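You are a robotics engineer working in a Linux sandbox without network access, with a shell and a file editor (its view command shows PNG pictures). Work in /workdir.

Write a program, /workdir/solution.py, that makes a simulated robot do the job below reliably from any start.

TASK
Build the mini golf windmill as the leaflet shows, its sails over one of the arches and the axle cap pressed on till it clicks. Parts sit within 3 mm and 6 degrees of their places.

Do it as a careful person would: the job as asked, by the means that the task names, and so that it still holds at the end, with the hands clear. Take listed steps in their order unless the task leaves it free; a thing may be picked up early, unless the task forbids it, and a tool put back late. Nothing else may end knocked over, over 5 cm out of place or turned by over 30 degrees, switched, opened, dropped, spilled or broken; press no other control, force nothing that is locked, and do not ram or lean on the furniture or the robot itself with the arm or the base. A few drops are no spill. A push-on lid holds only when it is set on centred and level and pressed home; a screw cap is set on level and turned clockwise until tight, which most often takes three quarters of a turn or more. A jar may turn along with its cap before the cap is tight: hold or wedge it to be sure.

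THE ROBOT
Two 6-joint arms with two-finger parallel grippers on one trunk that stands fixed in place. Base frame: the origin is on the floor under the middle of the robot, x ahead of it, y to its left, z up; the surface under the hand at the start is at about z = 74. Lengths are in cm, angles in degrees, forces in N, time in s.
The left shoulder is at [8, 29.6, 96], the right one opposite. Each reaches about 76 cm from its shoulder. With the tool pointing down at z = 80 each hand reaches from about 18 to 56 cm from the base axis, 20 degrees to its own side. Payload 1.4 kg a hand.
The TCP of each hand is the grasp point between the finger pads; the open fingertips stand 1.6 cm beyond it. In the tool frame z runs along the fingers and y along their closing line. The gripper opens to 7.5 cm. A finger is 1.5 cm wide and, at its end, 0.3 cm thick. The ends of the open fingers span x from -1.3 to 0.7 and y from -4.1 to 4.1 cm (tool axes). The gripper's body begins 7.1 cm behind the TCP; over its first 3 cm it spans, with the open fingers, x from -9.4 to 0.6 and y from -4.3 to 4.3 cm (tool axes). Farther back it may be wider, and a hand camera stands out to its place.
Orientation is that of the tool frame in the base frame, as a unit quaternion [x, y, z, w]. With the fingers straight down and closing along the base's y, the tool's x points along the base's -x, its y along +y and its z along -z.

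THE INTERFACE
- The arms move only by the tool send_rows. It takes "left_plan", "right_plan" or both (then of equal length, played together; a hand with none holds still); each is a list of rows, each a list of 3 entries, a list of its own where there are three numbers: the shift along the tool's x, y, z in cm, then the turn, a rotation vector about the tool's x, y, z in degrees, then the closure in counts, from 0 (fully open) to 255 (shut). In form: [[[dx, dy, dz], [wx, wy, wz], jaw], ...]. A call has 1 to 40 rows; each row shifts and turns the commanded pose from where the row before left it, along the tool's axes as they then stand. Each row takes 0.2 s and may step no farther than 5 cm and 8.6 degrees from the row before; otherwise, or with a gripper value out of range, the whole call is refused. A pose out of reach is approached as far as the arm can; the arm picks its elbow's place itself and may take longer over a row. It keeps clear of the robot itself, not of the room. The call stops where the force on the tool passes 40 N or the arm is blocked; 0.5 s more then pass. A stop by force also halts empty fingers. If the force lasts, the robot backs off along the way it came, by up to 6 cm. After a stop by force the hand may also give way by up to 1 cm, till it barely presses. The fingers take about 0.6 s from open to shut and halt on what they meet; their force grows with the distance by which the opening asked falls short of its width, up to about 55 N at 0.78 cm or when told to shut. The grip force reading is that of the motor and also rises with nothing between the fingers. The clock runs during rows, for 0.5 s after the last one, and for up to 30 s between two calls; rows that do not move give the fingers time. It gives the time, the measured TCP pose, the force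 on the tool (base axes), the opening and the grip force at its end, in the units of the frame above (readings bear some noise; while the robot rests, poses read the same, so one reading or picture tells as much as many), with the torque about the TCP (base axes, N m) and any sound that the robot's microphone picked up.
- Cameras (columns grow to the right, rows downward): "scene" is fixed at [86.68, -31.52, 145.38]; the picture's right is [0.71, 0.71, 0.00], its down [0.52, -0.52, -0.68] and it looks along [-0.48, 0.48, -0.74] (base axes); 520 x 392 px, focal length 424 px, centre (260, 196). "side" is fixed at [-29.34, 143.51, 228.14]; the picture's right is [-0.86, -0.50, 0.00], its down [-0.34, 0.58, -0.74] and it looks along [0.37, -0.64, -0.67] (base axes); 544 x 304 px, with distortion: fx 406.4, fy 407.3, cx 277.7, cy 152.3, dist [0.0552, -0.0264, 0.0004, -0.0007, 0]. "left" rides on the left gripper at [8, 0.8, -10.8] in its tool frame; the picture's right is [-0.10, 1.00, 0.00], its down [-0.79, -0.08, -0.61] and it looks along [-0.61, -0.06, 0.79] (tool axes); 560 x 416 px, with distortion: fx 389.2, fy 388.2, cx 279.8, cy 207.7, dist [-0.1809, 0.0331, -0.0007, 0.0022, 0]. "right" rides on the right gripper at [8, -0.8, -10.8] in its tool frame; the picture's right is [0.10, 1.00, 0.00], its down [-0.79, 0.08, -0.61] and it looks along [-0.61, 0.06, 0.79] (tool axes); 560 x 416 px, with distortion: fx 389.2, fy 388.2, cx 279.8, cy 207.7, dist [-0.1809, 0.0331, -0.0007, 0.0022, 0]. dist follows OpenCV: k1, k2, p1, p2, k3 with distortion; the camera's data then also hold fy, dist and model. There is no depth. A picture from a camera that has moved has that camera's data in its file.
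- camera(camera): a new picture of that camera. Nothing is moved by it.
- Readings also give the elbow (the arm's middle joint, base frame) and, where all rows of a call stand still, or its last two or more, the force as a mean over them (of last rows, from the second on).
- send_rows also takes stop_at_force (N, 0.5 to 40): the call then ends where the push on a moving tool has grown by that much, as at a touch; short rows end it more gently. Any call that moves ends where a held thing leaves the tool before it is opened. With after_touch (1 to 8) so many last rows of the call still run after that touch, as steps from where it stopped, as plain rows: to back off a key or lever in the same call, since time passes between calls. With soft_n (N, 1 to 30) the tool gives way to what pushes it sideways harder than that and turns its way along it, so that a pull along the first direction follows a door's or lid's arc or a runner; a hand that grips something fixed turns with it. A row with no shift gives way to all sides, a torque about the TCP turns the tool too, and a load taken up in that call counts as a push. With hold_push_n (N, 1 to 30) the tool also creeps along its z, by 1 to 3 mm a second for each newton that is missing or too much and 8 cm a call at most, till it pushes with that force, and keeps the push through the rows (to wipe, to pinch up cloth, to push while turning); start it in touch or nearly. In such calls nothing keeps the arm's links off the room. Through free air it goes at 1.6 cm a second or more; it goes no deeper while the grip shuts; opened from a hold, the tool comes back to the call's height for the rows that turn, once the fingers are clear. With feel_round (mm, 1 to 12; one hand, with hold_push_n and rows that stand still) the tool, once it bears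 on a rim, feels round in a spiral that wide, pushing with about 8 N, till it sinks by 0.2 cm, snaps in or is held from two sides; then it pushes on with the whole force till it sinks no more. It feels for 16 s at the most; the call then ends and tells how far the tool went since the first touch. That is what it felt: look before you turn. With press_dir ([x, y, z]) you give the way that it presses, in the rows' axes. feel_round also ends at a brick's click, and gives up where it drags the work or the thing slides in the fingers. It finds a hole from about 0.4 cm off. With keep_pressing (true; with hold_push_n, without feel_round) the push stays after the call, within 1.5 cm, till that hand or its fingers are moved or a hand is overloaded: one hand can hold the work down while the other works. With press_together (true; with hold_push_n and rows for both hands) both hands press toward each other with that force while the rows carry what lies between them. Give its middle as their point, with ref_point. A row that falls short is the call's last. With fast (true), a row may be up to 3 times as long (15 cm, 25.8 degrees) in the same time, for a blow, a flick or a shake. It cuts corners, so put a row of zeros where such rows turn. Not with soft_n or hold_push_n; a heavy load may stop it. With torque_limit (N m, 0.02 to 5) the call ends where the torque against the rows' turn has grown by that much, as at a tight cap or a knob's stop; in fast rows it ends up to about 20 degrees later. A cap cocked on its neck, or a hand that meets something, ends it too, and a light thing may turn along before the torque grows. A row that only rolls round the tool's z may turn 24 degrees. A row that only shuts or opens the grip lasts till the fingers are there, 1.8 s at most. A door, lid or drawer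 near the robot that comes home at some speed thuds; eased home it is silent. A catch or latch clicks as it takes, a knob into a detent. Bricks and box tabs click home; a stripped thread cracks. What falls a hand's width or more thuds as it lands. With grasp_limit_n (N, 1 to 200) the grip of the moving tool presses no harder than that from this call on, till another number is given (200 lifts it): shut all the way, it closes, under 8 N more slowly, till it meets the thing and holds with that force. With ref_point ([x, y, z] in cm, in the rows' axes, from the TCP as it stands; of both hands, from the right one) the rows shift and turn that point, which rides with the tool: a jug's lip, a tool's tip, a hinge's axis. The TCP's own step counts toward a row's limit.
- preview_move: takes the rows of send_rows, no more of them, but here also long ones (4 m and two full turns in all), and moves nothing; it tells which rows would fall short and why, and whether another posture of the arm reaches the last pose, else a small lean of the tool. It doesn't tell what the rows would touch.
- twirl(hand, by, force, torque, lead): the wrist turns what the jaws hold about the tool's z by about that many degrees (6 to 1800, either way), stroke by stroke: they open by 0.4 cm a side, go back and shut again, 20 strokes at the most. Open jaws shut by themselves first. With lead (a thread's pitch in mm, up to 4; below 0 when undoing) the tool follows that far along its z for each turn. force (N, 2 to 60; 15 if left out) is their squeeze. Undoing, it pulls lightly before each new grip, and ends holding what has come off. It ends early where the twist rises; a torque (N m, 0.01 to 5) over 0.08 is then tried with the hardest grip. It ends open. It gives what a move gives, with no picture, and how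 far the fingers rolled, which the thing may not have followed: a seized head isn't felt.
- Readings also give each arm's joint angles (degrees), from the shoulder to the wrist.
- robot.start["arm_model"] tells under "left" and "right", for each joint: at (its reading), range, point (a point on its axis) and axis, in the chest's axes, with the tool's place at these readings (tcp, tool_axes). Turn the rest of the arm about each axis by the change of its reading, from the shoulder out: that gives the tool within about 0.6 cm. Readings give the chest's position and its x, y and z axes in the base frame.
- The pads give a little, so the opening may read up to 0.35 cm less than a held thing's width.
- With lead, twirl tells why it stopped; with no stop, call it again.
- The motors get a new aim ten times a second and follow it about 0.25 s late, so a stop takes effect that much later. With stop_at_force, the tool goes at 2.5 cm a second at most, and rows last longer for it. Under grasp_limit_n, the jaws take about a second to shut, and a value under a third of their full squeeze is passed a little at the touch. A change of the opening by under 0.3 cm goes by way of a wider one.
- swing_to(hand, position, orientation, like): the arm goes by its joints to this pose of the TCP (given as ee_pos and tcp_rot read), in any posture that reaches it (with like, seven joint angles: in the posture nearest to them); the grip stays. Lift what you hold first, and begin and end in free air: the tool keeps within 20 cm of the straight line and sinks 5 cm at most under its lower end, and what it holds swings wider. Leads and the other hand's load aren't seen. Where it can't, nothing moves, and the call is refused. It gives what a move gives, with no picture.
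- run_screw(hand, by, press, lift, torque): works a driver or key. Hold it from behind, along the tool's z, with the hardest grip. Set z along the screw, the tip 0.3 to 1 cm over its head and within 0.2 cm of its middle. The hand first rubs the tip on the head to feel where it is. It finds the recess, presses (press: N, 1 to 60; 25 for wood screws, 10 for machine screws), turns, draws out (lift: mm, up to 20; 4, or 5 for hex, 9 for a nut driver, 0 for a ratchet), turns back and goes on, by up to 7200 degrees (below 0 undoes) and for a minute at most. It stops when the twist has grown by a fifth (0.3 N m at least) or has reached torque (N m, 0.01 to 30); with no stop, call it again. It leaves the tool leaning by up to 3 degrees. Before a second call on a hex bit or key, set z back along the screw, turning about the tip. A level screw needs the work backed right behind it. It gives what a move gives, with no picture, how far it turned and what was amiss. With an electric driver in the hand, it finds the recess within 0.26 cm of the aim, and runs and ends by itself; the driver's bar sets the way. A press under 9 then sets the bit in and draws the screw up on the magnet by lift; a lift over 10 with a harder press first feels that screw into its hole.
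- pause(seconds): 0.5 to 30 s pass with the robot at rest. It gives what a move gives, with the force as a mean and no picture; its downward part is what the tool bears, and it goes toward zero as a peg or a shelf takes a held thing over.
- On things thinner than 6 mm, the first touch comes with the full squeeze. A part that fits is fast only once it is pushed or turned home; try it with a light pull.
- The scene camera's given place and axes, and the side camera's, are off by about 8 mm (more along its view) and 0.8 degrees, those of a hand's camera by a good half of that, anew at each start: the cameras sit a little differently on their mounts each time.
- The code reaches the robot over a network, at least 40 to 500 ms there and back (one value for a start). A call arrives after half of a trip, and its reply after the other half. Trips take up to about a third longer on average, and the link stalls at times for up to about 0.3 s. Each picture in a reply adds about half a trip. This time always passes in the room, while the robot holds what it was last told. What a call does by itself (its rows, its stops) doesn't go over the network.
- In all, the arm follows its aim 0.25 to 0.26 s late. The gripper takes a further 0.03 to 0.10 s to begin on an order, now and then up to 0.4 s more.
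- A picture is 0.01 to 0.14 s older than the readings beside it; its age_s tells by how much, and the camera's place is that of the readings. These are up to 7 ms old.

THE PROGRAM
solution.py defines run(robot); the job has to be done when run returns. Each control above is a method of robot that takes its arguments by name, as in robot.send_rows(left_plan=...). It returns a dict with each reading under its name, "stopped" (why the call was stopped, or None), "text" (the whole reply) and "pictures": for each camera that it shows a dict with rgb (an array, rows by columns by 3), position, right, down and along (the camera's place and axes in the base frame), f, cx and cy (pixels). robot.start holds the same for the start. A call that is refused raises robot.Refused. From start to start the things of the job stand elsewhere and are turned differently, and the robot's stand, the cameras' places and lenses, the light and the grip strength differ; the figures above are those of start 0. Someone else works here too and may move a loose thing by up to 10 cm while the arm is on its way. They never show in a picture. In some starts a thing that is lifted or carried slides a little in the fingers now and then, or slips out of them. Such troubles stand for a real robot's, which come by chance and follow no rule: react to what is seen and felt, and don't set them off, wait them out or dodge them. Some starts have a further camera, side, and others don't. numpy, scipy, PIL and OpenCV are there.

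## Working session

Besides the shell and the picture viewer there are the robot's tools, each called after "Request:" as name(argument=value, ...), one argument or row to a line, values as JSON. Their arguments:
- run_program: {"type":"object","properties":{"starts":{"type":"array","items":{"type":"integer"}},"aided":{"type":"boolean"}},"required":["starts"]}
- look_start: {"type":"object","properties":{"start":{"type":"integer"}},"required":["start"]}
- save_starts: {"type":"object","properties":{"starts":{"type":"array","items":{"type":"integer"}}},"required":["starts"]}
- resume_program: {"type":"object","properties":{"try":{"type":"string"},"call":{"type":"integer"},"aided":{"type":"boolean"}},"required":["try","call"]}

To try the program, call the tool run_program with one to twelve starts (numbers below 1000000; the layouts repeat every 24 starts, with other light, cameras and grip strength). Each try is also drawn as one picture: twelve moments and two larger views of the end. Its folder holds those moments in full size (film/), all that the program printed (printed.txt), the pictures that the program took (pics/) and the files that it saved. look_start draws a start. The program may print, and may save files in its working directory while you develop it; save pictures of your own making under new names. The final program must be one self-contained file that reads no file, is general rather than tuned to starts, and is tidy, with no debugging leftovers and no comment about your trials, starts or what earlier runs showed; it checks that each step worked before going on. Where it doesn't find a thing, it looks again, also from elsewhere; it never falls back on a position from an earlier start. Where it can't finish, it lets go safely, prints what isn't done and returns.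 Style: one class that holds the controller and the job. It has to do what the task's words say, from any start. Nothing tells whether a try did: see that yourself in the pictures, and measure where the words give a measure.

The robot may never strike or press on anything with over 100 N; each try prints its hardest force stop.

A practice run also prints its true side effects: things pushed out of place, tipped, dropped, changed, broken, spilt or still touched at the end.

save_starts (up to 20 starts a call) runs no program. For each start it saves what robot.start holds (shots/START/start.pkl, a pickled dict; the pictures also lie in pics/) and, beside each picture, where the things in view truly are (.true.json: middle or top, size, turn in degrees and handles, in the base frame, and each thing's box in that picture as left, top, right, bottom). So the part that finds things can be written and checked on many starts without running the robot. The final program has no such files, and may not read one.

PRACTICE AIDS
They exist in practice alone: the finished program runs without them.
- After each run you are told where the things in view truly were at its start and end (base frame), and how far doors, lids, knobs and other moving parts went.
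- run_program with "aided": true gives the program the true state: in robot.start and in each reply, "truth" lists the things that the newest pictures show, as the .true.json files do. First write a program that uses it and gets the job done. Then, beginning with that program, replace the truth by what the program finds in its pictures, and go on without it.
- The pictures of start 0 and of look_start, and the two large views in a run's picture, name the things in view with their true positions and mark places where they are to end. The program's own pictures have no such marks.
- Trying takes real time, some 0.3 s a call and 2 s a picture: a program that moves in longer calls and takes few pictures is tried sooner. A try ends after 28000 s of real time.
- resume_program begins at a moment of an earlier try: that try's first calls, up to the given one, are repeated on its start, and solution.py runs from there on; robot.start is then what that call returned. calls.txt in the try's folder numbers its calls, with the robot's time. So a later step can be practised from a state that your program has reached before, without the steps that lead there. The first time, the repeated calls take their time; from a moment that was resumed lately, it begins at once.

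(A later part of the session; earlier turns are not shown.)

Request:
run_program(
  starts=[132,141,126,120,127,135,128,130],
)

```text
start 132: the program ran to its end; ended at 851 s after 700 calls; force stops 0; side effects: none; picture: runs/035_start132/film.png
truly, at the start (base frame, cm): plain mill wall middle [42.0, 32.0, 80.0], turned 0.0 degrees; arched mill wall middle [23.5, 29.0, 78.7], turned -90.0 degrees; plain mill wall middle [42.0, 26.0, 80.0], turned 0.0 degrees; arched mill wall middle [29.5, 29.0, 78.7], turned -90.0 degrees; mill deck middle [43.0, -10.5, 76.0], turned -90.0 degrees; tower tube middle [23.3, 17.8, 79.1], turned 51.0 degrees; mill head middle [24.2, 10.5, 78.9], turned -90.0 degrees; cork spacer middle [17.2, 17.1, 74.8], turned 174.0 degrees; sail cross middle [27.5, -10.0, 75.5], turned -90.0 degrees; yellow axle cap middle [20.2, 5.0, 75.2], turned 109.0 degrees; windmill work board middle [34.0, 9.0, 75.5], turned -90.0 degrees; windmill base middle [40.5, 9.0, 75.5], turned -90.0 degrees; red t-shirt middle [30.2, -33.0, 76.2], its own corners (two of the hem, then the upper outer ends) [[25.1, -35.3, 74.3], [30.6, -32.4, 74.2], [33.4, -39.2, 74.1], [25.8, -21.5, 74.1]], the middle of its top edge [34.7, -29.5, 74.2], 22% lying open; windmill leaflet middle [63.9, 10.4, 87.3], turned -97.0 degrees; green long-sleeved shirt middle [33.1, 50.1, 76.6], its own corners (two of the hem, then the upper outer ends) [[28.5, 49.5, 74.3], [28.0, 53.9, 74.1], [35.6, 56.2, 75.6], [41.0, 46.5, 74.4]], the middle of its top edge [36.4, 59.9, 74.2], 17% lying open; folded t-shirt middle [56.1, -30.0, 77.1], turned -89.0 degrees
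truly, at the end (base frame, cm): plain mill wall middle [40.6, 12.8, 80.2], turned 0.0 degrees; arched mill wall middle [37.3, 9.0, 80.1], turned -90.0 degrees; plain mill wall middle [40.6, 5.2, 80.2], turned 0.0 degrees; arched mill wall middle [43.7, 9.0, 80.1], turned -90.0 degrees; mill deck middle [40.6, 9.1, 85.3], turned -90.0 degrees; tower tube middle [40.7, 9.1, 89.0], turned -9.0 degrees; mill head middle [38.4, 9.2, 95.3], turned -92.0 degrees; cork spacer middle [30.8, 19.5, 75.7], turned -144.0 degrees; sail cross middle [27.5, -10.0, 75.5], turned -90.0 degrees; yellow axle cap middle [20.2, 5.0, 75.2], turned 109.0 degrees; red t-shirt middle [30.2, -33.0, 76.2], its own corners (two of the hem, then the upper outer ends) [[25.1, -35.3, 74.3], [30.6, -32.4, 74.2], [33.4, -39.2, 74.1], [25.8, -21.5, 74.1]], the middle of its top edge [34.7, -29.5, 74.2], 22% lying open; green long-sleeved shirt middle [33.1, 50.1, 76.6], its own corners (two of the hem, then the upper outer ends) [[28.5, 49.5, 74.3], [28.0, 53.9, 74.1], [35.6, 56.2, 75.6], [41.0, 46.5, 74.4]], the middle of its top edge [36.4, 59.9, 74.2], 17% lying open; folded t-shirt middle [56.1, -30.0, 77.1], turned -89.0 degrees; folded t-shirt middle [56.0, -30.8, 75.0], turned -91.0 degrees; windmill work board middle [34.0, 9.0, 75.5], turned -90.0 degrees; windmill base middle [40.5, 9.0, 75.5], turned -90.0 degrees
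SOUND heard: thud
SOUND stopped in row 23 (left hand): the held thing left the tool; the commanded pose is now the measured one
Setback: a move was stopped: stopped in row 23 (left hand): the held thing left the tool; the commanded pose is now the measured one
FOUND spacer [-3.17 10.52  1.7 ] [-0.04  1.    0.02] False 
Setback: no hand can take the spacer to its place
FOUND spacer [-3.22 10.52  1.72] [-0.05  1.    0.03] True 
Setback: no hand can take the spacer to its place
FOUND spacer [-3.22 10.52  1.72] [-0.04  1.    0.02] True 
Setback: no hand can take the spacer to its place
FOUND spacer [-3.23 10.52  1.73] [-0.03  1.    0.03] True 
Setback: the spacer lies badly in the fingers
Setback: the spacer lies badly in the fingers
Setback: the spacer lies badly in the fingers
Setback: the spacer lies badly in the fingers
Not done: spacer, sails, cap.
t 851.1 cpu 89

start 141: the program ran to its end; ended at 1315 s after 1196 calls; force stops 0; side effects: none; picture: runs/035_start141/film.png
truly, at the start (base frame, cm): plain mill wall middle [47.0, 17.0, 80.0], turned 0.0 degrees; arched mill wall middle [28.5, 14.0, 78.7], turned -90.0 degrees; plain mill wall middle [47.0, 11.0, 80.0], turned 0.0 degrees; arched mill wall middle [34.5, 14.0, 78.7], turned -90.0 degrees; mill deck middle [48.0, -25.5, 76.0], turned -90.0 degrees; tower tube middle [56.5, 19.5, 78.8], turned -170.0 degrees; mill head middle [29.2, -4.5, 78.9], turned -90.0 degrees; cork spacer middle [21.6, -13.1, 74.8], turned -167.0 degrees; sail cross middle [32.5, -25.0, 75.5], turned -90.0 degrees; yellow axle cap middle [30.4, -13.1, 75.2], turned -108.0 degrees; green long-sleeved shirt middle [38.1, 35.1, 76.6], its own corners (two of the hem, then the upper outer ends)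 [[33.5, 34.5, 74.3], [33.0, 38.9, 74.1], [40.6, 41.2, 75.6], [46.0, 31.5, 74.4]], the middle of its top edge [41.4, 44.9, 74.2], 17% lying open; windmill base middle [45.5, -6.0, 75.5], turned -90.0 degrees; red t-shirt middle [35.2, -48.0, 76.2], its own corners (two of the hem, then the upper outer ends) [[30.1, -50.4, 74.3], [35.6, -47.4, 74.2], [38.4, -54.2, 74.1], [30.8, -36.5, 74.1]], the middle of its top edge [39.7, -44.5, 74.2], 22% lying open; windmill work board middle [39.0, -6.0, 75.5], turned -90.0 degrees; windmill leaflet middle [67.5, -6.7, 87.3], turned -85.0 degrees; folded t-shirt middle [61.1, -45.0, 77.1], turned -89.0 degrees
truly, at the end (base frame, cm): plain mill wall middle [45.5, -2.2, 80.2], turned 0.0 degrees; arched mill wall middle [42.3, -6.0, 80.1], turned -90.0 degrees; plain mill wall middle [45.5, -9.8, 80.2], turned 0.0 degrees; arched mill wall middle [48.8, -6.0, 80.1], turned -90.0 degrees; mill deck middle [45.6, -6.1, 85.3], turned -90.0 degrees; tower tube middle [45.7, -6.1, 89.0], turned 158.0 degrees; mill head middle [43.3, -6.1, 95.3], turned -89.0 degrees; cork spacer middle [42.3, -6.2, 95.4], turned -89.0 degrees; sail cross middle [40.6, -6.2, 95.4], turned -89.0 degrees; yellow axle cap middle [38.9, -6.2, 95.5], turned -89.0 degrees; green long-sleeved shirt middle [38.1, 35.1, 76.6], its own corners (two of the hem, then the upper outer ends) [[33.5, 34.5, 74.3], [33.0, 38.9, 74.1], [40.6, 41.2, 75.6], [46.0, 31.5, 74.4]], the middle of its top edge [41.4, 44.9, 74.2], 17% lying open; red t-shirt middle [35.2, -48.0, 76.2], its own corners (two of the hem, then the upper outer ends) [[30.1, -50.4, 74.3], [35.6, -47.4, 74.2], [38.4, -54.2, 74.1], [30.8, -36.5, 74.1]], the middle of its top edge [39.7, -44.5, 74.2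], 22% lying open; folded t-shirt middle [61.1, -45.0, 77.1], turned -89.0 degrees; folded t-shirt middle [61.0, -45.9, 75.0], turned -91.0 degrees; windmill base middle [45.5, -6.0, 75.5], turned -90.0 degrees; windmill work board middle [39.0, -6.0, 75.5], turned -90.0 degrees
RETRY first plain wall 1.1 [1.23 0.23 0.59]
RETRY second arched wall 3.75 [3.64 0.09 0.99]
RETRY sails 3.0 [3.18 0.6  2.95]
RETRY sails 3.0 [3.2  0.5  3.17]
RETRY sails 3.0 [3.2  0.42 3.51]
RETRY sails 3.0 [3.01 0.18 1.46]
RETRY sails 3.0 [3.29 0.8  3.68]
Setback: the sails doesn't find its way in
FOUND sails [ 2.53  0.01 21.42] [ 0.98 -0.18  0.01] False 
SOUND heard: snap
Setback: the cap doesn't sit as it should
FOUND cap [ 0.6  -0.15 21.54] [ 1.   -0.01 -0.04] True 
The windmill is built.
t 1315.2 cpu 116

start 126: the program ran to its end; ended at 960 s after 884 calls; force stops 0; side effects: none; picture: runs/035_start126/film.png
truly, at the start (base frame, cm): plain mill wall middle [47.0, 27.0, 80.0], turned 0.0 degrees; arched mill wall middle [28.5, 24.0, 78.7], turned -90.0 degrees; plain mill wall middle [47.0, 21.0, 80.0], turned 0.0 degrees; arched mill wall middle [34.5, 24.0, 78.7], turned -90.0 degrees; mill deck middle [48.0, -15.5, 76.0], turned -90.0 degrees; tower tube middle [53.6, 33.3, 78.8], turned 33.0 degrees; mill head middle [29.2, 5.5, 78.9], turned -90.0 degrees; cork spacer middle [21.0, -7.8, 74.8], turned 16.0 degrees; sail cross middle [32.5, -15.0, 75.5], turned -90.0 degrees; yellow axle cap middle [21.9, -0.6, 74.6], turned -153.0 degrees; green long-sleeved shirt middle [38.1, 45.1, 76.6], its own corners (two of the hem, then the upper outer ends) [[33.5, 44.5, 74.3], [33.0, 48.9, 74.1], [40.6, 51.2, 75.6], [46.0, 41.5, 74.4]], the middle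 of its top edge [41.4, 54.9, 74.2], 17% lying open; windmill work board middle [39.0, 4.0, 75.5], turned -90.0 degrees; windmill base middle [45.5, 4.0, 75.5], turned -90.0 degrees; red t-shirt middle [35.2, -38.0, 76.2], its own corners (two of the hem, then the upper outer ends) [[30.1, -40.3, 74.3], [35.6, -37.4, 74.2], [38.4, -44.2, 74.1], [30.8, -26.5, 74.1]], the middle of its top edge [39.7, -34.5, 74.2], 22% lying open; windmill leaflet middle [66.3, 1.8, 87.3], turned -88.0 degrees
truly, at the end (base frame, cm): plain mill wall middle [45.6, 7.8, 80.2], turned 0.0 degrees; arched mill wall middle [42.4, 4.0, 80.1], turned -90.0 degrees; plain mill wall middle [45.6, 0.2, 80.2], turned 0.0 degrees; arched mill wall middle [48.7, 4.0, 80.1], turned -90.0 degrees; mill deck middle [45.6, 4.0, 85.3], turned -90.0 degrees; tower tube middle [45.7, 4.0, 89.0], turned -31.0 degrees; mill head middle [43.4, 4.0, 95.3], turned -90.0 degrees; cork spacer middle [42.4, 4.0, 95.4], turned 90.0 degrees; sail cross middle [40.7, 4.0, 95.4], turned 90.0 degrees; yellow axle cap middle [39.0, 3.9, 95.5], turned -90.0 degrees; red t-shirt middle [35.2, -38.0, 76.2], its own corners (two of the hem, then the upper outer ends) [[30.1, -40.3, 74.3], [35.6, -37.4, 74.2], [38.4, -44.2, 74.1], [30.8, -26.5, 74.1]], the middle of its top edge [39.7, -34.5, 74.2], 22% lying open; green long-sleeved shirt middle [38.1, 45.1, 76.6], its own corners (two of the hem, then the upper outer ends) [[33.5, 44.5, 74.3], [33.0, 48.9, 74.1], [40.6, 51.2, 75.6], [46.0, 41.5, 74.4]], the middle of its top edge [41.4, 54.9, 74.2], 17% lying open; folded t-shirt middle [61.1, -35.0, 77.1], turned -89.0 degrees; folded t-shirt middle [61.0, -35.8, 75.0], turned -91.0 degrees; windmill work board middle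 [39.0, 4.0, 75.5], turned -90.0 degrees; windmill base middle [45.5, 4.0, 75.5], turned -90.0 degrees
SOUND heard: snap
The windmill is built.
t 959.8 cpu 78

start 120: the program ran to its end; ended at 2822 s after 1811 calls; force stops 0; side effects: none; picture: runs/035_start120/film.png
truly, at the start (base frame, cm): plain mill wall middle [57.0, 32.0, 80.0], turned 0.0 degrees; arched mill wall middle [38.5, 29.0, 78.7], turned -90.0 degrees; plain mill wall middle [57.0, 26.0, 80.0], turned 0.0 degrees; arched mill wall middle [44.5, 29.0, 78.7], turned -90.0 degrees; mill deck middle [58.0, -10.5, 76.0], turned -90.0 degrees; tower tube middle [32.1, 30.2, 78.8], turned -145.0 degrees; mill head middle [39.2, 10.5, 78.9], turned -90.0 degrees; cork spacer middle [29.3, 22.8, 74.8], turned 83.0 degrees; sail cross middle [41.7, -12.0, 75.5], turned -84.0 degrees; yellow axle cap middle [36.2, 0.1, 75.2], turned -117.0 degrees; red t-shirt middle [45.2, -33.0, 76.2], its own corners (two of the hem, then the upper outer ends) [[40.1, -35.4, 74.3], [45.6, -32.4, 74.2], [48.4, -39.2, 74.1], [40.8, -21.5, 74.1]], the middle of its top edge [49.7, -29.5, 74.2], 22% lying open; green long-sleeved shirt middle [48.1, 50.1, 76.6], its own corners (two of the hem, then the upper outer ends) [[43.5, 49.5, 74.3], [43.0, 53.9, 74.1], [50.6, 56.2, 75.6], [56.0, 46.5, 74.4]], the middle of its top edge [51.4, 59.9, 74.2], 17% lying open; windmill base middle [55.5, 9.0, 75.5], turned -90.0 degrees; windmill work board middle [49.0, 9.0, 75.5], turned -90.0 degrees
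truly, at the end (base frame, cm): plain mill wall middle [55.5, 12.8, 80.2], turned 0.0 degrees; arched mill wall middle [52.3, 9.0, 80.1], turned -90.0 degrees; plain mill wall middle [55.5, 5.2, 80.2], turned 0.0 degrees; arched mill wall middle [58.7, 9.0, 80.1], turned -90.0 degrees; mill deck middle [55.4, 9.0, 85.3], turned -90.0 degrees; tower tube middle [55.4, 9.0, 89.0], turned 176.0 degrees; mill head middle [30.3, -42.9, 76.5], turned 12.0 degrees; cork spacer middle [29.3, -43.2, 76.4], turned 96.0 degrees; sail cross middle [27.5, -43.4, 76.4], turned 95.0 degrees; yellow axle cap middle [25.9, -43.6, 76.5], turned 96.0 degrees; red t-shirt middle [45.0, -33.1, 76.0], its own corners (two of the hem, then the upper outer ends) [[39.8, -35.5, 74.2], [45.5, -32.5, 74.2], [48.5, -39.3, 74.1], [40.8, -21.5, 74.1]], the middle of its top edge [49.8, -29.6, 74.2], 22% lying open; green long-sleeved shirt middle [48.1, 50.1, 76.6], its own corners (two of the hem, then the upper outer ends) [[43.5, 49.5, 74.3], [43.0, 53.9, 74.1], [50.6, 56.2, 75.6], [56.0, 46.5, 74.4]], the middle of its top edge [51.4, 59.9, 74.2], 17% lying open; windmill work board middle [49.0, 9.0, 75.5], turned -90.0 degrees; windmill base middle [55.6, 9.0, 75.5], turned -90.0 degrees; folded t-shirt middle [71.1, -30.0, 77.1], turned -89.0 degrees; folded t-shirt middle [71.0, -30.9, 75.0], turned -91.0 degrees
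FOUND first arched wall [9.76 0.08 2.46] [ 0.01 -0.    1.  ] False 
Setback: the deck isn't seen where it was
FOUND deck [  6.57 -16.84   0.69] [0. 0. 1.] False 
SOUND heard: snap
Setback: the cap doesn't sit as it should
FOUND sails [ 2.65 -0.48 21.37] [ 0.8  -0.61  0.  ] True 
FOUND sails [ 2.47 -0.6  21.42] [ 0.8  -0.6   0.01] True 
Setback: the sails doesn't sit as it should
FOUND sails [ 2.48 -0.6  21.41] [ 0.8  -0.6   0.01] True 
SOUND heard: thud
Setback: the sails can't be found
Setback: the sails can't be found
Setback: the sails can't be found
FOUND spacer [-5.79 -0.39  2.62] [-0.29  0.95 -0.1 ] False 
Setback: the head can't be found
Setback: the head can't be found
Setback: the head can't be found
Setback: the head can't be found
Setback: the head can't be found
Setback: the head can't be found
Setback: the head can't be found
Setback: the head can't be found
Not done: head, spacer, sails, cap.
t 2821.8 cpu 1839

start 127: the program ran to its end; ended at 1208 s after 1117 calls; force stops 0; side effects: none; picture: runs/035_start127/film.png
truly, at the start (base frame, cm): plain mill wall middle [57.0, 17.0, 80.0], turned 0.0 degrees; arched mill wall middle [38.5, 14.0, 78.7], turned -90.0 degrees; plain mill wall middle [57.0, 11.0, 80.0], turned 0.0 degrees; arched mill wall middle [44.5, 14.0, 78.7], turned -90.0 degrees; mill deck middle [58.0, -25.5, 76.0], turned -90.0 degrees; tower tube middle [37.0, -10.7, 79.1], turned 2.0 degrees; mill head middle [39.2, -4.5, 78.9], turned -90.0 degrees; cork spacer middle [43.8, -11.5, 75.4], turned -161.0 degrees; sail cross middle [42.5, -25.0, 75.5], turned -90.0 degrees; yellow axle cap middle [31.6, -29.7, 74.6], turned -83.0 degrees; green long-sleeved shirt middle [48.1, 35.1, 76.6], its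 own corners (two of the hem, then the upper outer ends) [[43.5, 34.5, 74.3], [43.0, 38.9, 74.1], [50.6, 41.2, 75.6], [56.0, 31.5, 74.4]], the middle of its top edge [51.4, 44.9, 74.2], 17% lying open; windmill base middle [55.5, -6.0, 75.5], turned -90.0 degrees; windmill work board middle [49.0, -6.0, 75.5], turned -90.0 degrees; red t-shirt middle [45.2, -48.0, 76.2], its own corners (two of the hem, then the upper outer ends) [[40.1, -50.4, 74.3], [45.6, -47.4, 74.2], [48.4, -54.2, 74.1], [40.8, -36.5, 74.1]], the middle of its top edge [49.7, -44.5, 74.2], 22% lying open
truly, at the end (base frame, cm): plain mill wall middle [55.6, -2.2, 80.2], turned 0.0 degrees; arched mill wall middle [52.4, -6.0, 80.1], turned -90.0 degrees; plain mill wall middle [55.6, -9.8, 80.2], turned 0.0 degrees; arched mill wall middle [58.8, -6.0, 80.1], turned -90.0 degrees; mill deck middle [55.7, -6.0, 85.3], turned -90.0 degrees; tower tube middle [55.7, -5.9, 89.0], turned -54.0 degrees; mill head middle [53.4, -6.0, 95.3], turned -89.0 degrees; cork spacer middle [52.4, -6.0, 95.4], turned -89.0 degrees; sail cross middle [50.7, -6.1, 95.4], turned -88.0 degrees; yellow axle cap middle [49.0, -6.1, 95.5], turned -89.0 degrees; green long-sleeved shirt middle [48.1, 35.1, 76.6], its own corners (two of the hem, then the upper outer ends) [[43.5, 34.5, 74.3], [43.0, 38.9, 74.1], [50.6, 41.2, 75.6], [56.0, 31.5, 74.4]], the middle of its top edge [51.4, 44.9, 74.2], 17% lying open; red t-shirt middle [45.2, -48.0, 76.2], its own corners (two of the hem, then the upper outer ends) [[40.1, -50.4, 74.3], [45.6, -47.4, 74.2], [48.4, -54.2, 74.1], [40.8, -36.5, 74.1]], the middle of its top edge [49.7, -44.5, 74.2], 22% lying open; windmill base middle [55.5, -6.0, 75.5], turned -90.0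 degrees; folded t-shirt middle [71.1, -45.0, 77.1], turned -89.0 degrees
FOUND sails [ 1.81  0.81 21.42] [ 0.61 -0.79  0.  ] True 
Setback: the sails doesn't sit as it should
FOUND sails [ 1.8   0.84 21.38] [ 0.61 -0.79  0.  ] True 
FOUND sails [ 2.64  0.1  21.39] [0.94 0.33 0.  ] True 
Setback: the sails doesn't sit as it should
FOUND sails [ 2.64  0.06 21.41] [0.94 0.33 0.  ] True 
SOUND heard: snap
Setback: the cap doesn't sit as it should
FOUND cap [ 0.65 -0.34 21.52] [ 0.98  0.17 -0.06] True 
The windmill is built.
t 1207.9 cpu 155

start 135: the program ran to its end; ended at 1332 s after 940 calls; force stops 0; side effects: none; picture: runs/035_start135/film.png
truly, at the start (base frame, cm): plain mill wall middle [52.0, 12.0, 80.0], turned 0.0 degrees; arched mill wall middle [33.5, 9.0, 78.7], turned -90.0 degrees; plain mill wall middle [52.0, 6.0, 80.0], turned 0.0 degrees; arched mill wall middle [39.5, 9.0, 78.7], turned -90.0 degrees; mill deck middle [53.0, -30.5, 76.0], turned -90.0 degrees; tower tube middle [29.4, -2.9, 79.1], turned 179.0 degrees; mill head middle [34.2, -9.5, 78.9], turned -90.0 degrees; cork spacer middle [36.3, -17.6, 75.4], turned 50.0 degrees; sail cross middle [37.5, -30.0, 75.5], turned -90.0 degrees; yellow axle cap middle [40.8, -3.2, 75.2], turned 94.0 degrees; green long-sleeved shirt middle [43.1, 30.1, 76.6], its own corners (two of the hem, then the upper outer ends) [[38.5, 29.5, 74.3], [38.0, 33.9, 74.1], [45.6, 36.2, 75.6], [51.0, 26.5, 74.4]], the middle of its top edge [46.4, 39.9, 74.2], 17% lying open; windmill base middle [50.5, -11.0, 75.5], turned -90.0 degrees; windmill work board middle [44.0, -11.0, 75.5], turned -90.0 degrees; red t-shirt middle [40.2, -53.0, 76.2], its own corners (two of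 the hem, then the upper outer ends) [[35.1, -55.4, 74.3], [40.6, -52.4, 74.2], [43.4, -59.2, 74.1], [35.8, -41.5, 74.1]], the middle of its top edge [44.7, -49.5, 74.2], 22% lying open; windmill leaflet middle [72.6, -8.4, 87.3], turned -83.0 degrees
truly, at the end (base frame, cm): plain mill wall middle [50.6, -7.2, 80.2], turned 0.0 degrees; arched mill wall middle [47.4, -10.9, 80.1], turned -90.0 degrees; plain mill wall middle [50.6, -14.8, 80.2], turned 0.0 degrees; arched mill wall middle [53.8, -10.9, 80.1], turned -90.0 degrees; mill deck middle [50.7, -11.0, 85.3], turned -90.0 degrees; tower tube middle [50.7, -11.0, 89.0], turned 94.0 degrees; mill head middle [48.5, -11.0, 95.3], turned -89.0 degrees; cork spacer middle [47.5, -11.0, 95.4], turned 91.0 degrees; sail cross middle [45.7, -11.0, 95.4], turned 91.0 degrees; yellow axle cap middle [44.0, -11.0, 95.5], turned 91.0 degrees; green long-sleeved shirt middle [43.1, 30.1, 76.6], its own corners (two of the hem, then the upper outer ends) [[38.5, 29.5, 74.3], [38.0, 33.9, 74.1], [45.6, 36.2, 75.6], [51.0, 26.5, 74.4]], the middle of its top edge [46.4, 39.9, 74.2], 17% lying open; red t-shirt middle [40.2, -53.0, 76.2], its own corners (two of the hem, then the upper outer ends) [[35.1, -55.4, 74.3], [40.6, -52.4, 74.2], [43.4, -59.2, 74.1], [35.8, -41.5, 74.1]], the middle of its top edge [44.7, -49.5, 74.2], 22% lying open; windmill base middle [50.5, -11.0, 75.5], turned -90.0 degrees; windmill work board middle [44.0, -11.0, 75.5], turned -90.0 degrees; folded t-shirt middle [66.1, -50.0, 77.1], turned -89.0 degrees; folded t-shirt middle [66.0, -50.9, 75.0], turned -91.0 degrees
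RETRY sails 3.0 [3.04 0.43 2.03]
SOUND heard: snap
The windmill is built.
t 1331.5 cpu 84

start 128: the program ran to its end; ended at 1100 s after 1043 calls; force stops 0; side effects: none; picture: runs/035_start128/film.png
truly, at the start (base frame, cm): plain mill wall middle [52.0, 17.0, 80.0], turned 0.0 degrees; arched mill wall middle [33.5, 14.0, 78.7], turned -90.0 degrees; plain mill wall middle [52.0, 11.0, 80.0], turned 0.0 degrees; arched mill wall middle [39.5, 14.0, 78.7], turned -90.0 degrees; mill deck middle [53.3, -26.3, 76.0], turned 83.0 degrees; tower tube middle [36.6, -11.8, 79.1], turned 153.0 degrees; mill head middle [34.2, -4.5, 78.9], turned -90.0 degrees; cork spacer middle [26.0, -1.6, 74.8], turned -92.0 degrees; sail cross middle [37.5, -25.0, 75.5], turned -90.0 degrees; yellow axle cap middle [25.6, 6.8, 74.6], turned -1.0 degrees; green long-sleeved shirt middle [43.1, 35.1, 76.6], its own corners (two of the hem, then the upper outer ends) [[38.5, 34.5, 74.3], [38.0, 38.9, 74.1], [45.6, 41.2, 75.6], [51.0, 31.5, 74.4]], the middle of its top edge [46.4, 44.9, 74.2], 17% lying open; windmill work board middle [44.0, -6.0, 75.5], turned -90.0 degrees; windmill base middle [50.5, -6.0, 75.5], turned -90.0 degrees; red t-shirt middle [40.2, -48.0, 76.2], its own corners (two of the hem, then the upper outer ends) [[35.1, -50.4, 74.3], [40.6, -47.4, 74.2], [43.4, -54.2, 74.1], [35.8, -36.5, 74.1]], the middle of its top edge [44.7, -44.5, 74.2], 22% lying open
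truly, at the end (base frame, cm): plain mill wall middle [50.6, -2.2, 80.2], turned 0.0 degrees; arched mill wall middle [47.4, -6.0, 80.1], turned -90.0 degrees; plain mill wall middle [50.6, -9.8, 80.2], turned 0.0 degrees; arched mill wall middle [53.8, -6.0, 80.1], turned -90.0 degrees; mill deck middle [50.7, -5.9, 85.3], turned 90.0 degrees; tower tube middle [50.7, -5.9, 89.0], turned 85.0 degrees; mill head middle [48.4, -5.9, 95.3], turned -91.0 degrees; cork spacer middle [47.4, -5.9, 95.4], turned -91.0 degrees; sail cross middle [45.7, -5.8, 95.4], turned 89.0 degrees; yellow axle cap middle [43.9, -5.8, 95.5], turned 89.0 degrees; green long-sleeved shirt middle [43.1, 35.1, 76.6], its own corners (two of the hem, then the upper outer ends) [[38.5, 34.5, 74.3], [38.0, 38.9, 74.1], [45.6, 41.2, 75.6], [51.0, 31.5, 74.4]], the middle of its top edge [46.4, 44.9, 74.2], 17% lying open; red t-shirt middle [40.2, -48.0, 76.2], its own corners (two of the hem, then the upper outer ends) [[35.1, -50.4, 74.3], [40.6, -47.4, 74.2], [43.4, -54.2, 74.1], [35.8, -36.5, 74.1]], the middle of its top edge [44.7, -44.5, 74.2], 22% lying open; folded t-shirt middle [66.1, -45.0, 77.1], turned -89.0 degrees; folded t-shirt middle [66.0, -45.9, 75.0], turned -91.0 degrees; windmill base middle [50.5, -6.0, 75.5], turned -90.0 degrees
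RETRY sails 3.0 [3.17 0.53 2.93]
RETRY sails 3.0 [3.15 0.55 3.34]
RETRY sails 3.0 [3.15 0.52 3.97]
RETRY sails 3.0 [2.91 0.11 1.99]
RETRY sails 3.0 [3.1  0.64 2.52]
Setback: the sails doesn't find its way in
SOUND heard: snap
The windmill is built.
t 1099.6 cpu 85

start 130: the program ran to its end; ended at 951 s after 912 calls; force stops 0; side effects: none; picture: runs/035_start130/film.png
truly, at the start (base frame, cm): plain mill wall middle [52.0, 22.0, 80.0], turned 0.0 degrees; arched mill wall middle [33.5, 19.0, 78.7], turned -90.0 degrees; plain mill wall middle [52.0, 16.0, 80.0], turned 0.0 degrees; arched mill wall middle [39.5, 19.0, 78.7], turned -90.0 degrees; mill deck middle [53.0, -20.5, 76.0], turned -90.0 degrees; tower tube middle [33.9, 7.1, 79.1], turned 162.0 degrees; mill head middle [34.2, 0.5, 78.9], turned -90.0 degrees; cork spacer middle [32.5, -6.0, 75.4], turned -90.0 degrees; sail cross middle [37.5, -20.0, 75.5], turned -90.0 degrees; yellow axle cap middle [27.1, 7.2, 74.6], turned -91.0 degrees; windmill work board middle [44.0, -1.0, 75.5], turned -90.0 degrees; windmill base middle [50.5, -1.0, 75.5], turned -90.0 degrees; green long-sleeved shirt middle [43.1, 40.1, 76.6], its own corners (two of the hem, then the upper outer ends) [[38.5, 39.5, 74.3], [38.0, 43.9, 74.1], [45.6, 46.2, 75.6], [51.0, 36.5, 74.4]], the middle of its top edge [46.4, 49.9, 74.2], 17% lying open; red t-shirt middle [40.2, -43.0, 76.2], its own corners (two of the hem, then the upper outer ends) [[35.1, -45.4, 74.3], [40.6, -42.4, 74.2], [43.4, -49.2, 74.1], [35.8, -31.5, 74.1]], the middle of its top edge [44.7, -39.5, 74.2], 22% lying open
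truly, at the end (base frame, cm): plain mill wall middle [50.6, 2.8, 80.2], turned 0.0 degrees; arched mill wall middle [47.3, -1.0, 80.1], turned -90.0 degrees; plain mill wall middle [50.6, -4.8, 80.2], turned 0.0 degrees; arched mill wall middle [53.7, -1.0, 80.1], turned -90.0 degrees; mill deck middle [50.7, -0.9, 85.3], turned -90.0 degrees; tower tube middle [50.7, -0.9, 89.0], turned 104.0 degrees; mill head middle [48.4, -0.9, 95.3], turned -90.0 degrees; cork spacer middle [47.4, -0.8, 95.4], turned -91.0 degrees; sail cross middle [45.7, -0.8, 95.4], turned 91.0 degrees; yellow axle cap middle [44.0, -0.8, 95.5], turned -91.0 degrees; green long-sleeved shirt middle [43.1, 40.1, 76.6], its own corners (two of the hem, then the upper outer ends) [[38.5, 39.5, 74.3], [38.0, 43.9, 74.1], [45.6, 46.2, 75.6], [51.0, 36.5, 74.4]], the middle of its top edge [46.4, 49.9, 74.2], 17% lying open; red t-shirt middle [40.2, -43.0, 76.2], its own corners (two of the hem, then the upper outer ends) [[35.1, -45.4, 74.3], [40.6, -42.4, 74.2], [43.4, -49.2, 74.1], [35.8, -31.5, 74.1]], the middle of its top edge [44.7, -39.5, 74.2], 22% lying open; folded t-shirt middle [66.1, -40.0, 77.1], turned -89.0 degrees; folded t-shirt middle [66.0, -40.9, 75.0], turned -91.0 degrees; windmill work board middle [44.0, -1.0, 75.5], turned -90.0 degrees
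RETRY sails 3.0 [3.18 0.51 2.31]
RETRY sails 3.0 [3.13 0.49 3.09]
SOUND heard: snap
The windmill is built.
t 951.3 cpu 76
```

```bash
cd /workdir && ls && wc src/* && cat lg.sh seg.sh build.py ed.py m5.py
```

```text
_all.py
armdata.pkl
build.py
cal.pkl
dbg.py
dev.py
e1.py
e2.py
e3.py
e4.py
ed.py
fing.pkl
kin.py
lg.sh
lib0.py
looks.py
m1.py
m2.py
m3.py
m4.py
m5.py
m6.py
m7.py
m8.py
mont.py
old
pics
plot.py
runs
seg.sh
shots
show.py
slides.py
solution.py
src
src_old
start0
t1.py
t10.py
t11.py
t12.py
t13.py
t14.py
t15.py
t16.py
t17.py
t18.py
t19.py
t2.py
t20.py
t21.py
t22.py
t23.py
t24.py
t25.py
t26.py
t27.py
t28.py
t29.py
t3.py
t30.py
t31.py
t32.py
t33.py
t34.py
t35.py
t4.py
t5.py
t6.py
t7.py
t8.py
t9.py
v
   129    541   3938 src/a_geom.py
    30    171   1265 src/b_colour.py
   113    774   5530 src/c_solid.py
    76    530   4480 src/d_kit.py
   251   1704  12519 src/e_arm.py
   242   1700  12875 src/f_see.py
   129   1100   7840 src/g_parts.py
   495   3160  27390 src/h_class.py
   625   3796  34603 src/i_job.py
  2090  13476 110440 total
#!/bin/bash
# lg.sh RUN from to pattern
awk -v a=$2 -v b=$3 '$2>=a && $2<=b' $(ls -d /workdir/runs/$1 | tail -1)/log.txt | grep -E "${4:-.}" | sed -E 's/^. +([0-9]+) +[0-9]+ +/\1 /; s/ +/ /g; s/\[ /[/g; s/ \]/]/g; s/(^|[^0-9])0\.([0-9])/\1.\2/g' | cut -c1-${5:-190}
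#!/bin/bash
# seg.sh RUN 'from state' 'to state' regex [width]
f=$(ls -d /workdir/runs/$1 | tail -1)/log.txt
a=$(grep "STATE $2 call" $f | head -1 | awk '{print $2}'); b=$(grep "STATE $3 call" $f | tail -1 | awk '{print $2}')
/workdir/lg.sh "$1" ${a:-0} ${b:-9999} "$4" ${5:-170}
import sys,glob
src=''.join(open(f).read() for f in sorted(glob.glob('/workdir/src/*.py')))
if sys.argv[1]=='final': src=''.join(l for l in src.splitlines(True) if not l.rstrip().endswith('#dbg'))
else:
    src+=open('dbg.py').read()+open(sys.argv[1]).read()
    if len(sys.argv)>2: src+='\nRESUME=%r\n'%('/workdir/'+sys.argv[2])
    if len(sys.argv)>3: src+='STOP=%s\n'%sys.argv[3]
compile(src,'solution.py','exec');open('solution.py','w').write(src)
import glob
def rep(a,b,n=1):
    hits=[f for f in glob.glob('/workdir/src/*.py') if a in open(f).read()]
    assert len(hits)==1 and (n==0 or open(hits[0]).read().count(a)==n),(a,hits)
    s=open(hits[0]).read();open(hits[0],'w').write(s.replace(a,b))
def fun(name,new):
    import re
    for f in glob.glob('/workdir/src/*.py'):
        s=open(f).read();m=re.search(r'^( *)(@staticmethod\n *)?def %s\('%name,s,re.M)
        if m:
            ind=m.group(1);e=re.search(r'\n\n+(?=%s[^ \n])'%(' {0,%d}'%len(ind)),s[m.end():]);end=m.end()+e.start()+1 if e else len(s.rstrip('\n'))+1
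            if not new: end=m.end()+e.end() if e else len(s)
            open(f,'w').write(s[:m.start()]+new.lstrip('\n')+s[end:]);return
    raise KeyError(name)
def main(b):
    if RESUME: WindmillBuilder.survey = lambda self: None
    if STOP: b.parts = b.parts[:STOP]
    b.build()
    print("t", b.reply["t"], "cpu %.0f" % (_tm.process_time() - _L.t0))
STOP = 0
```

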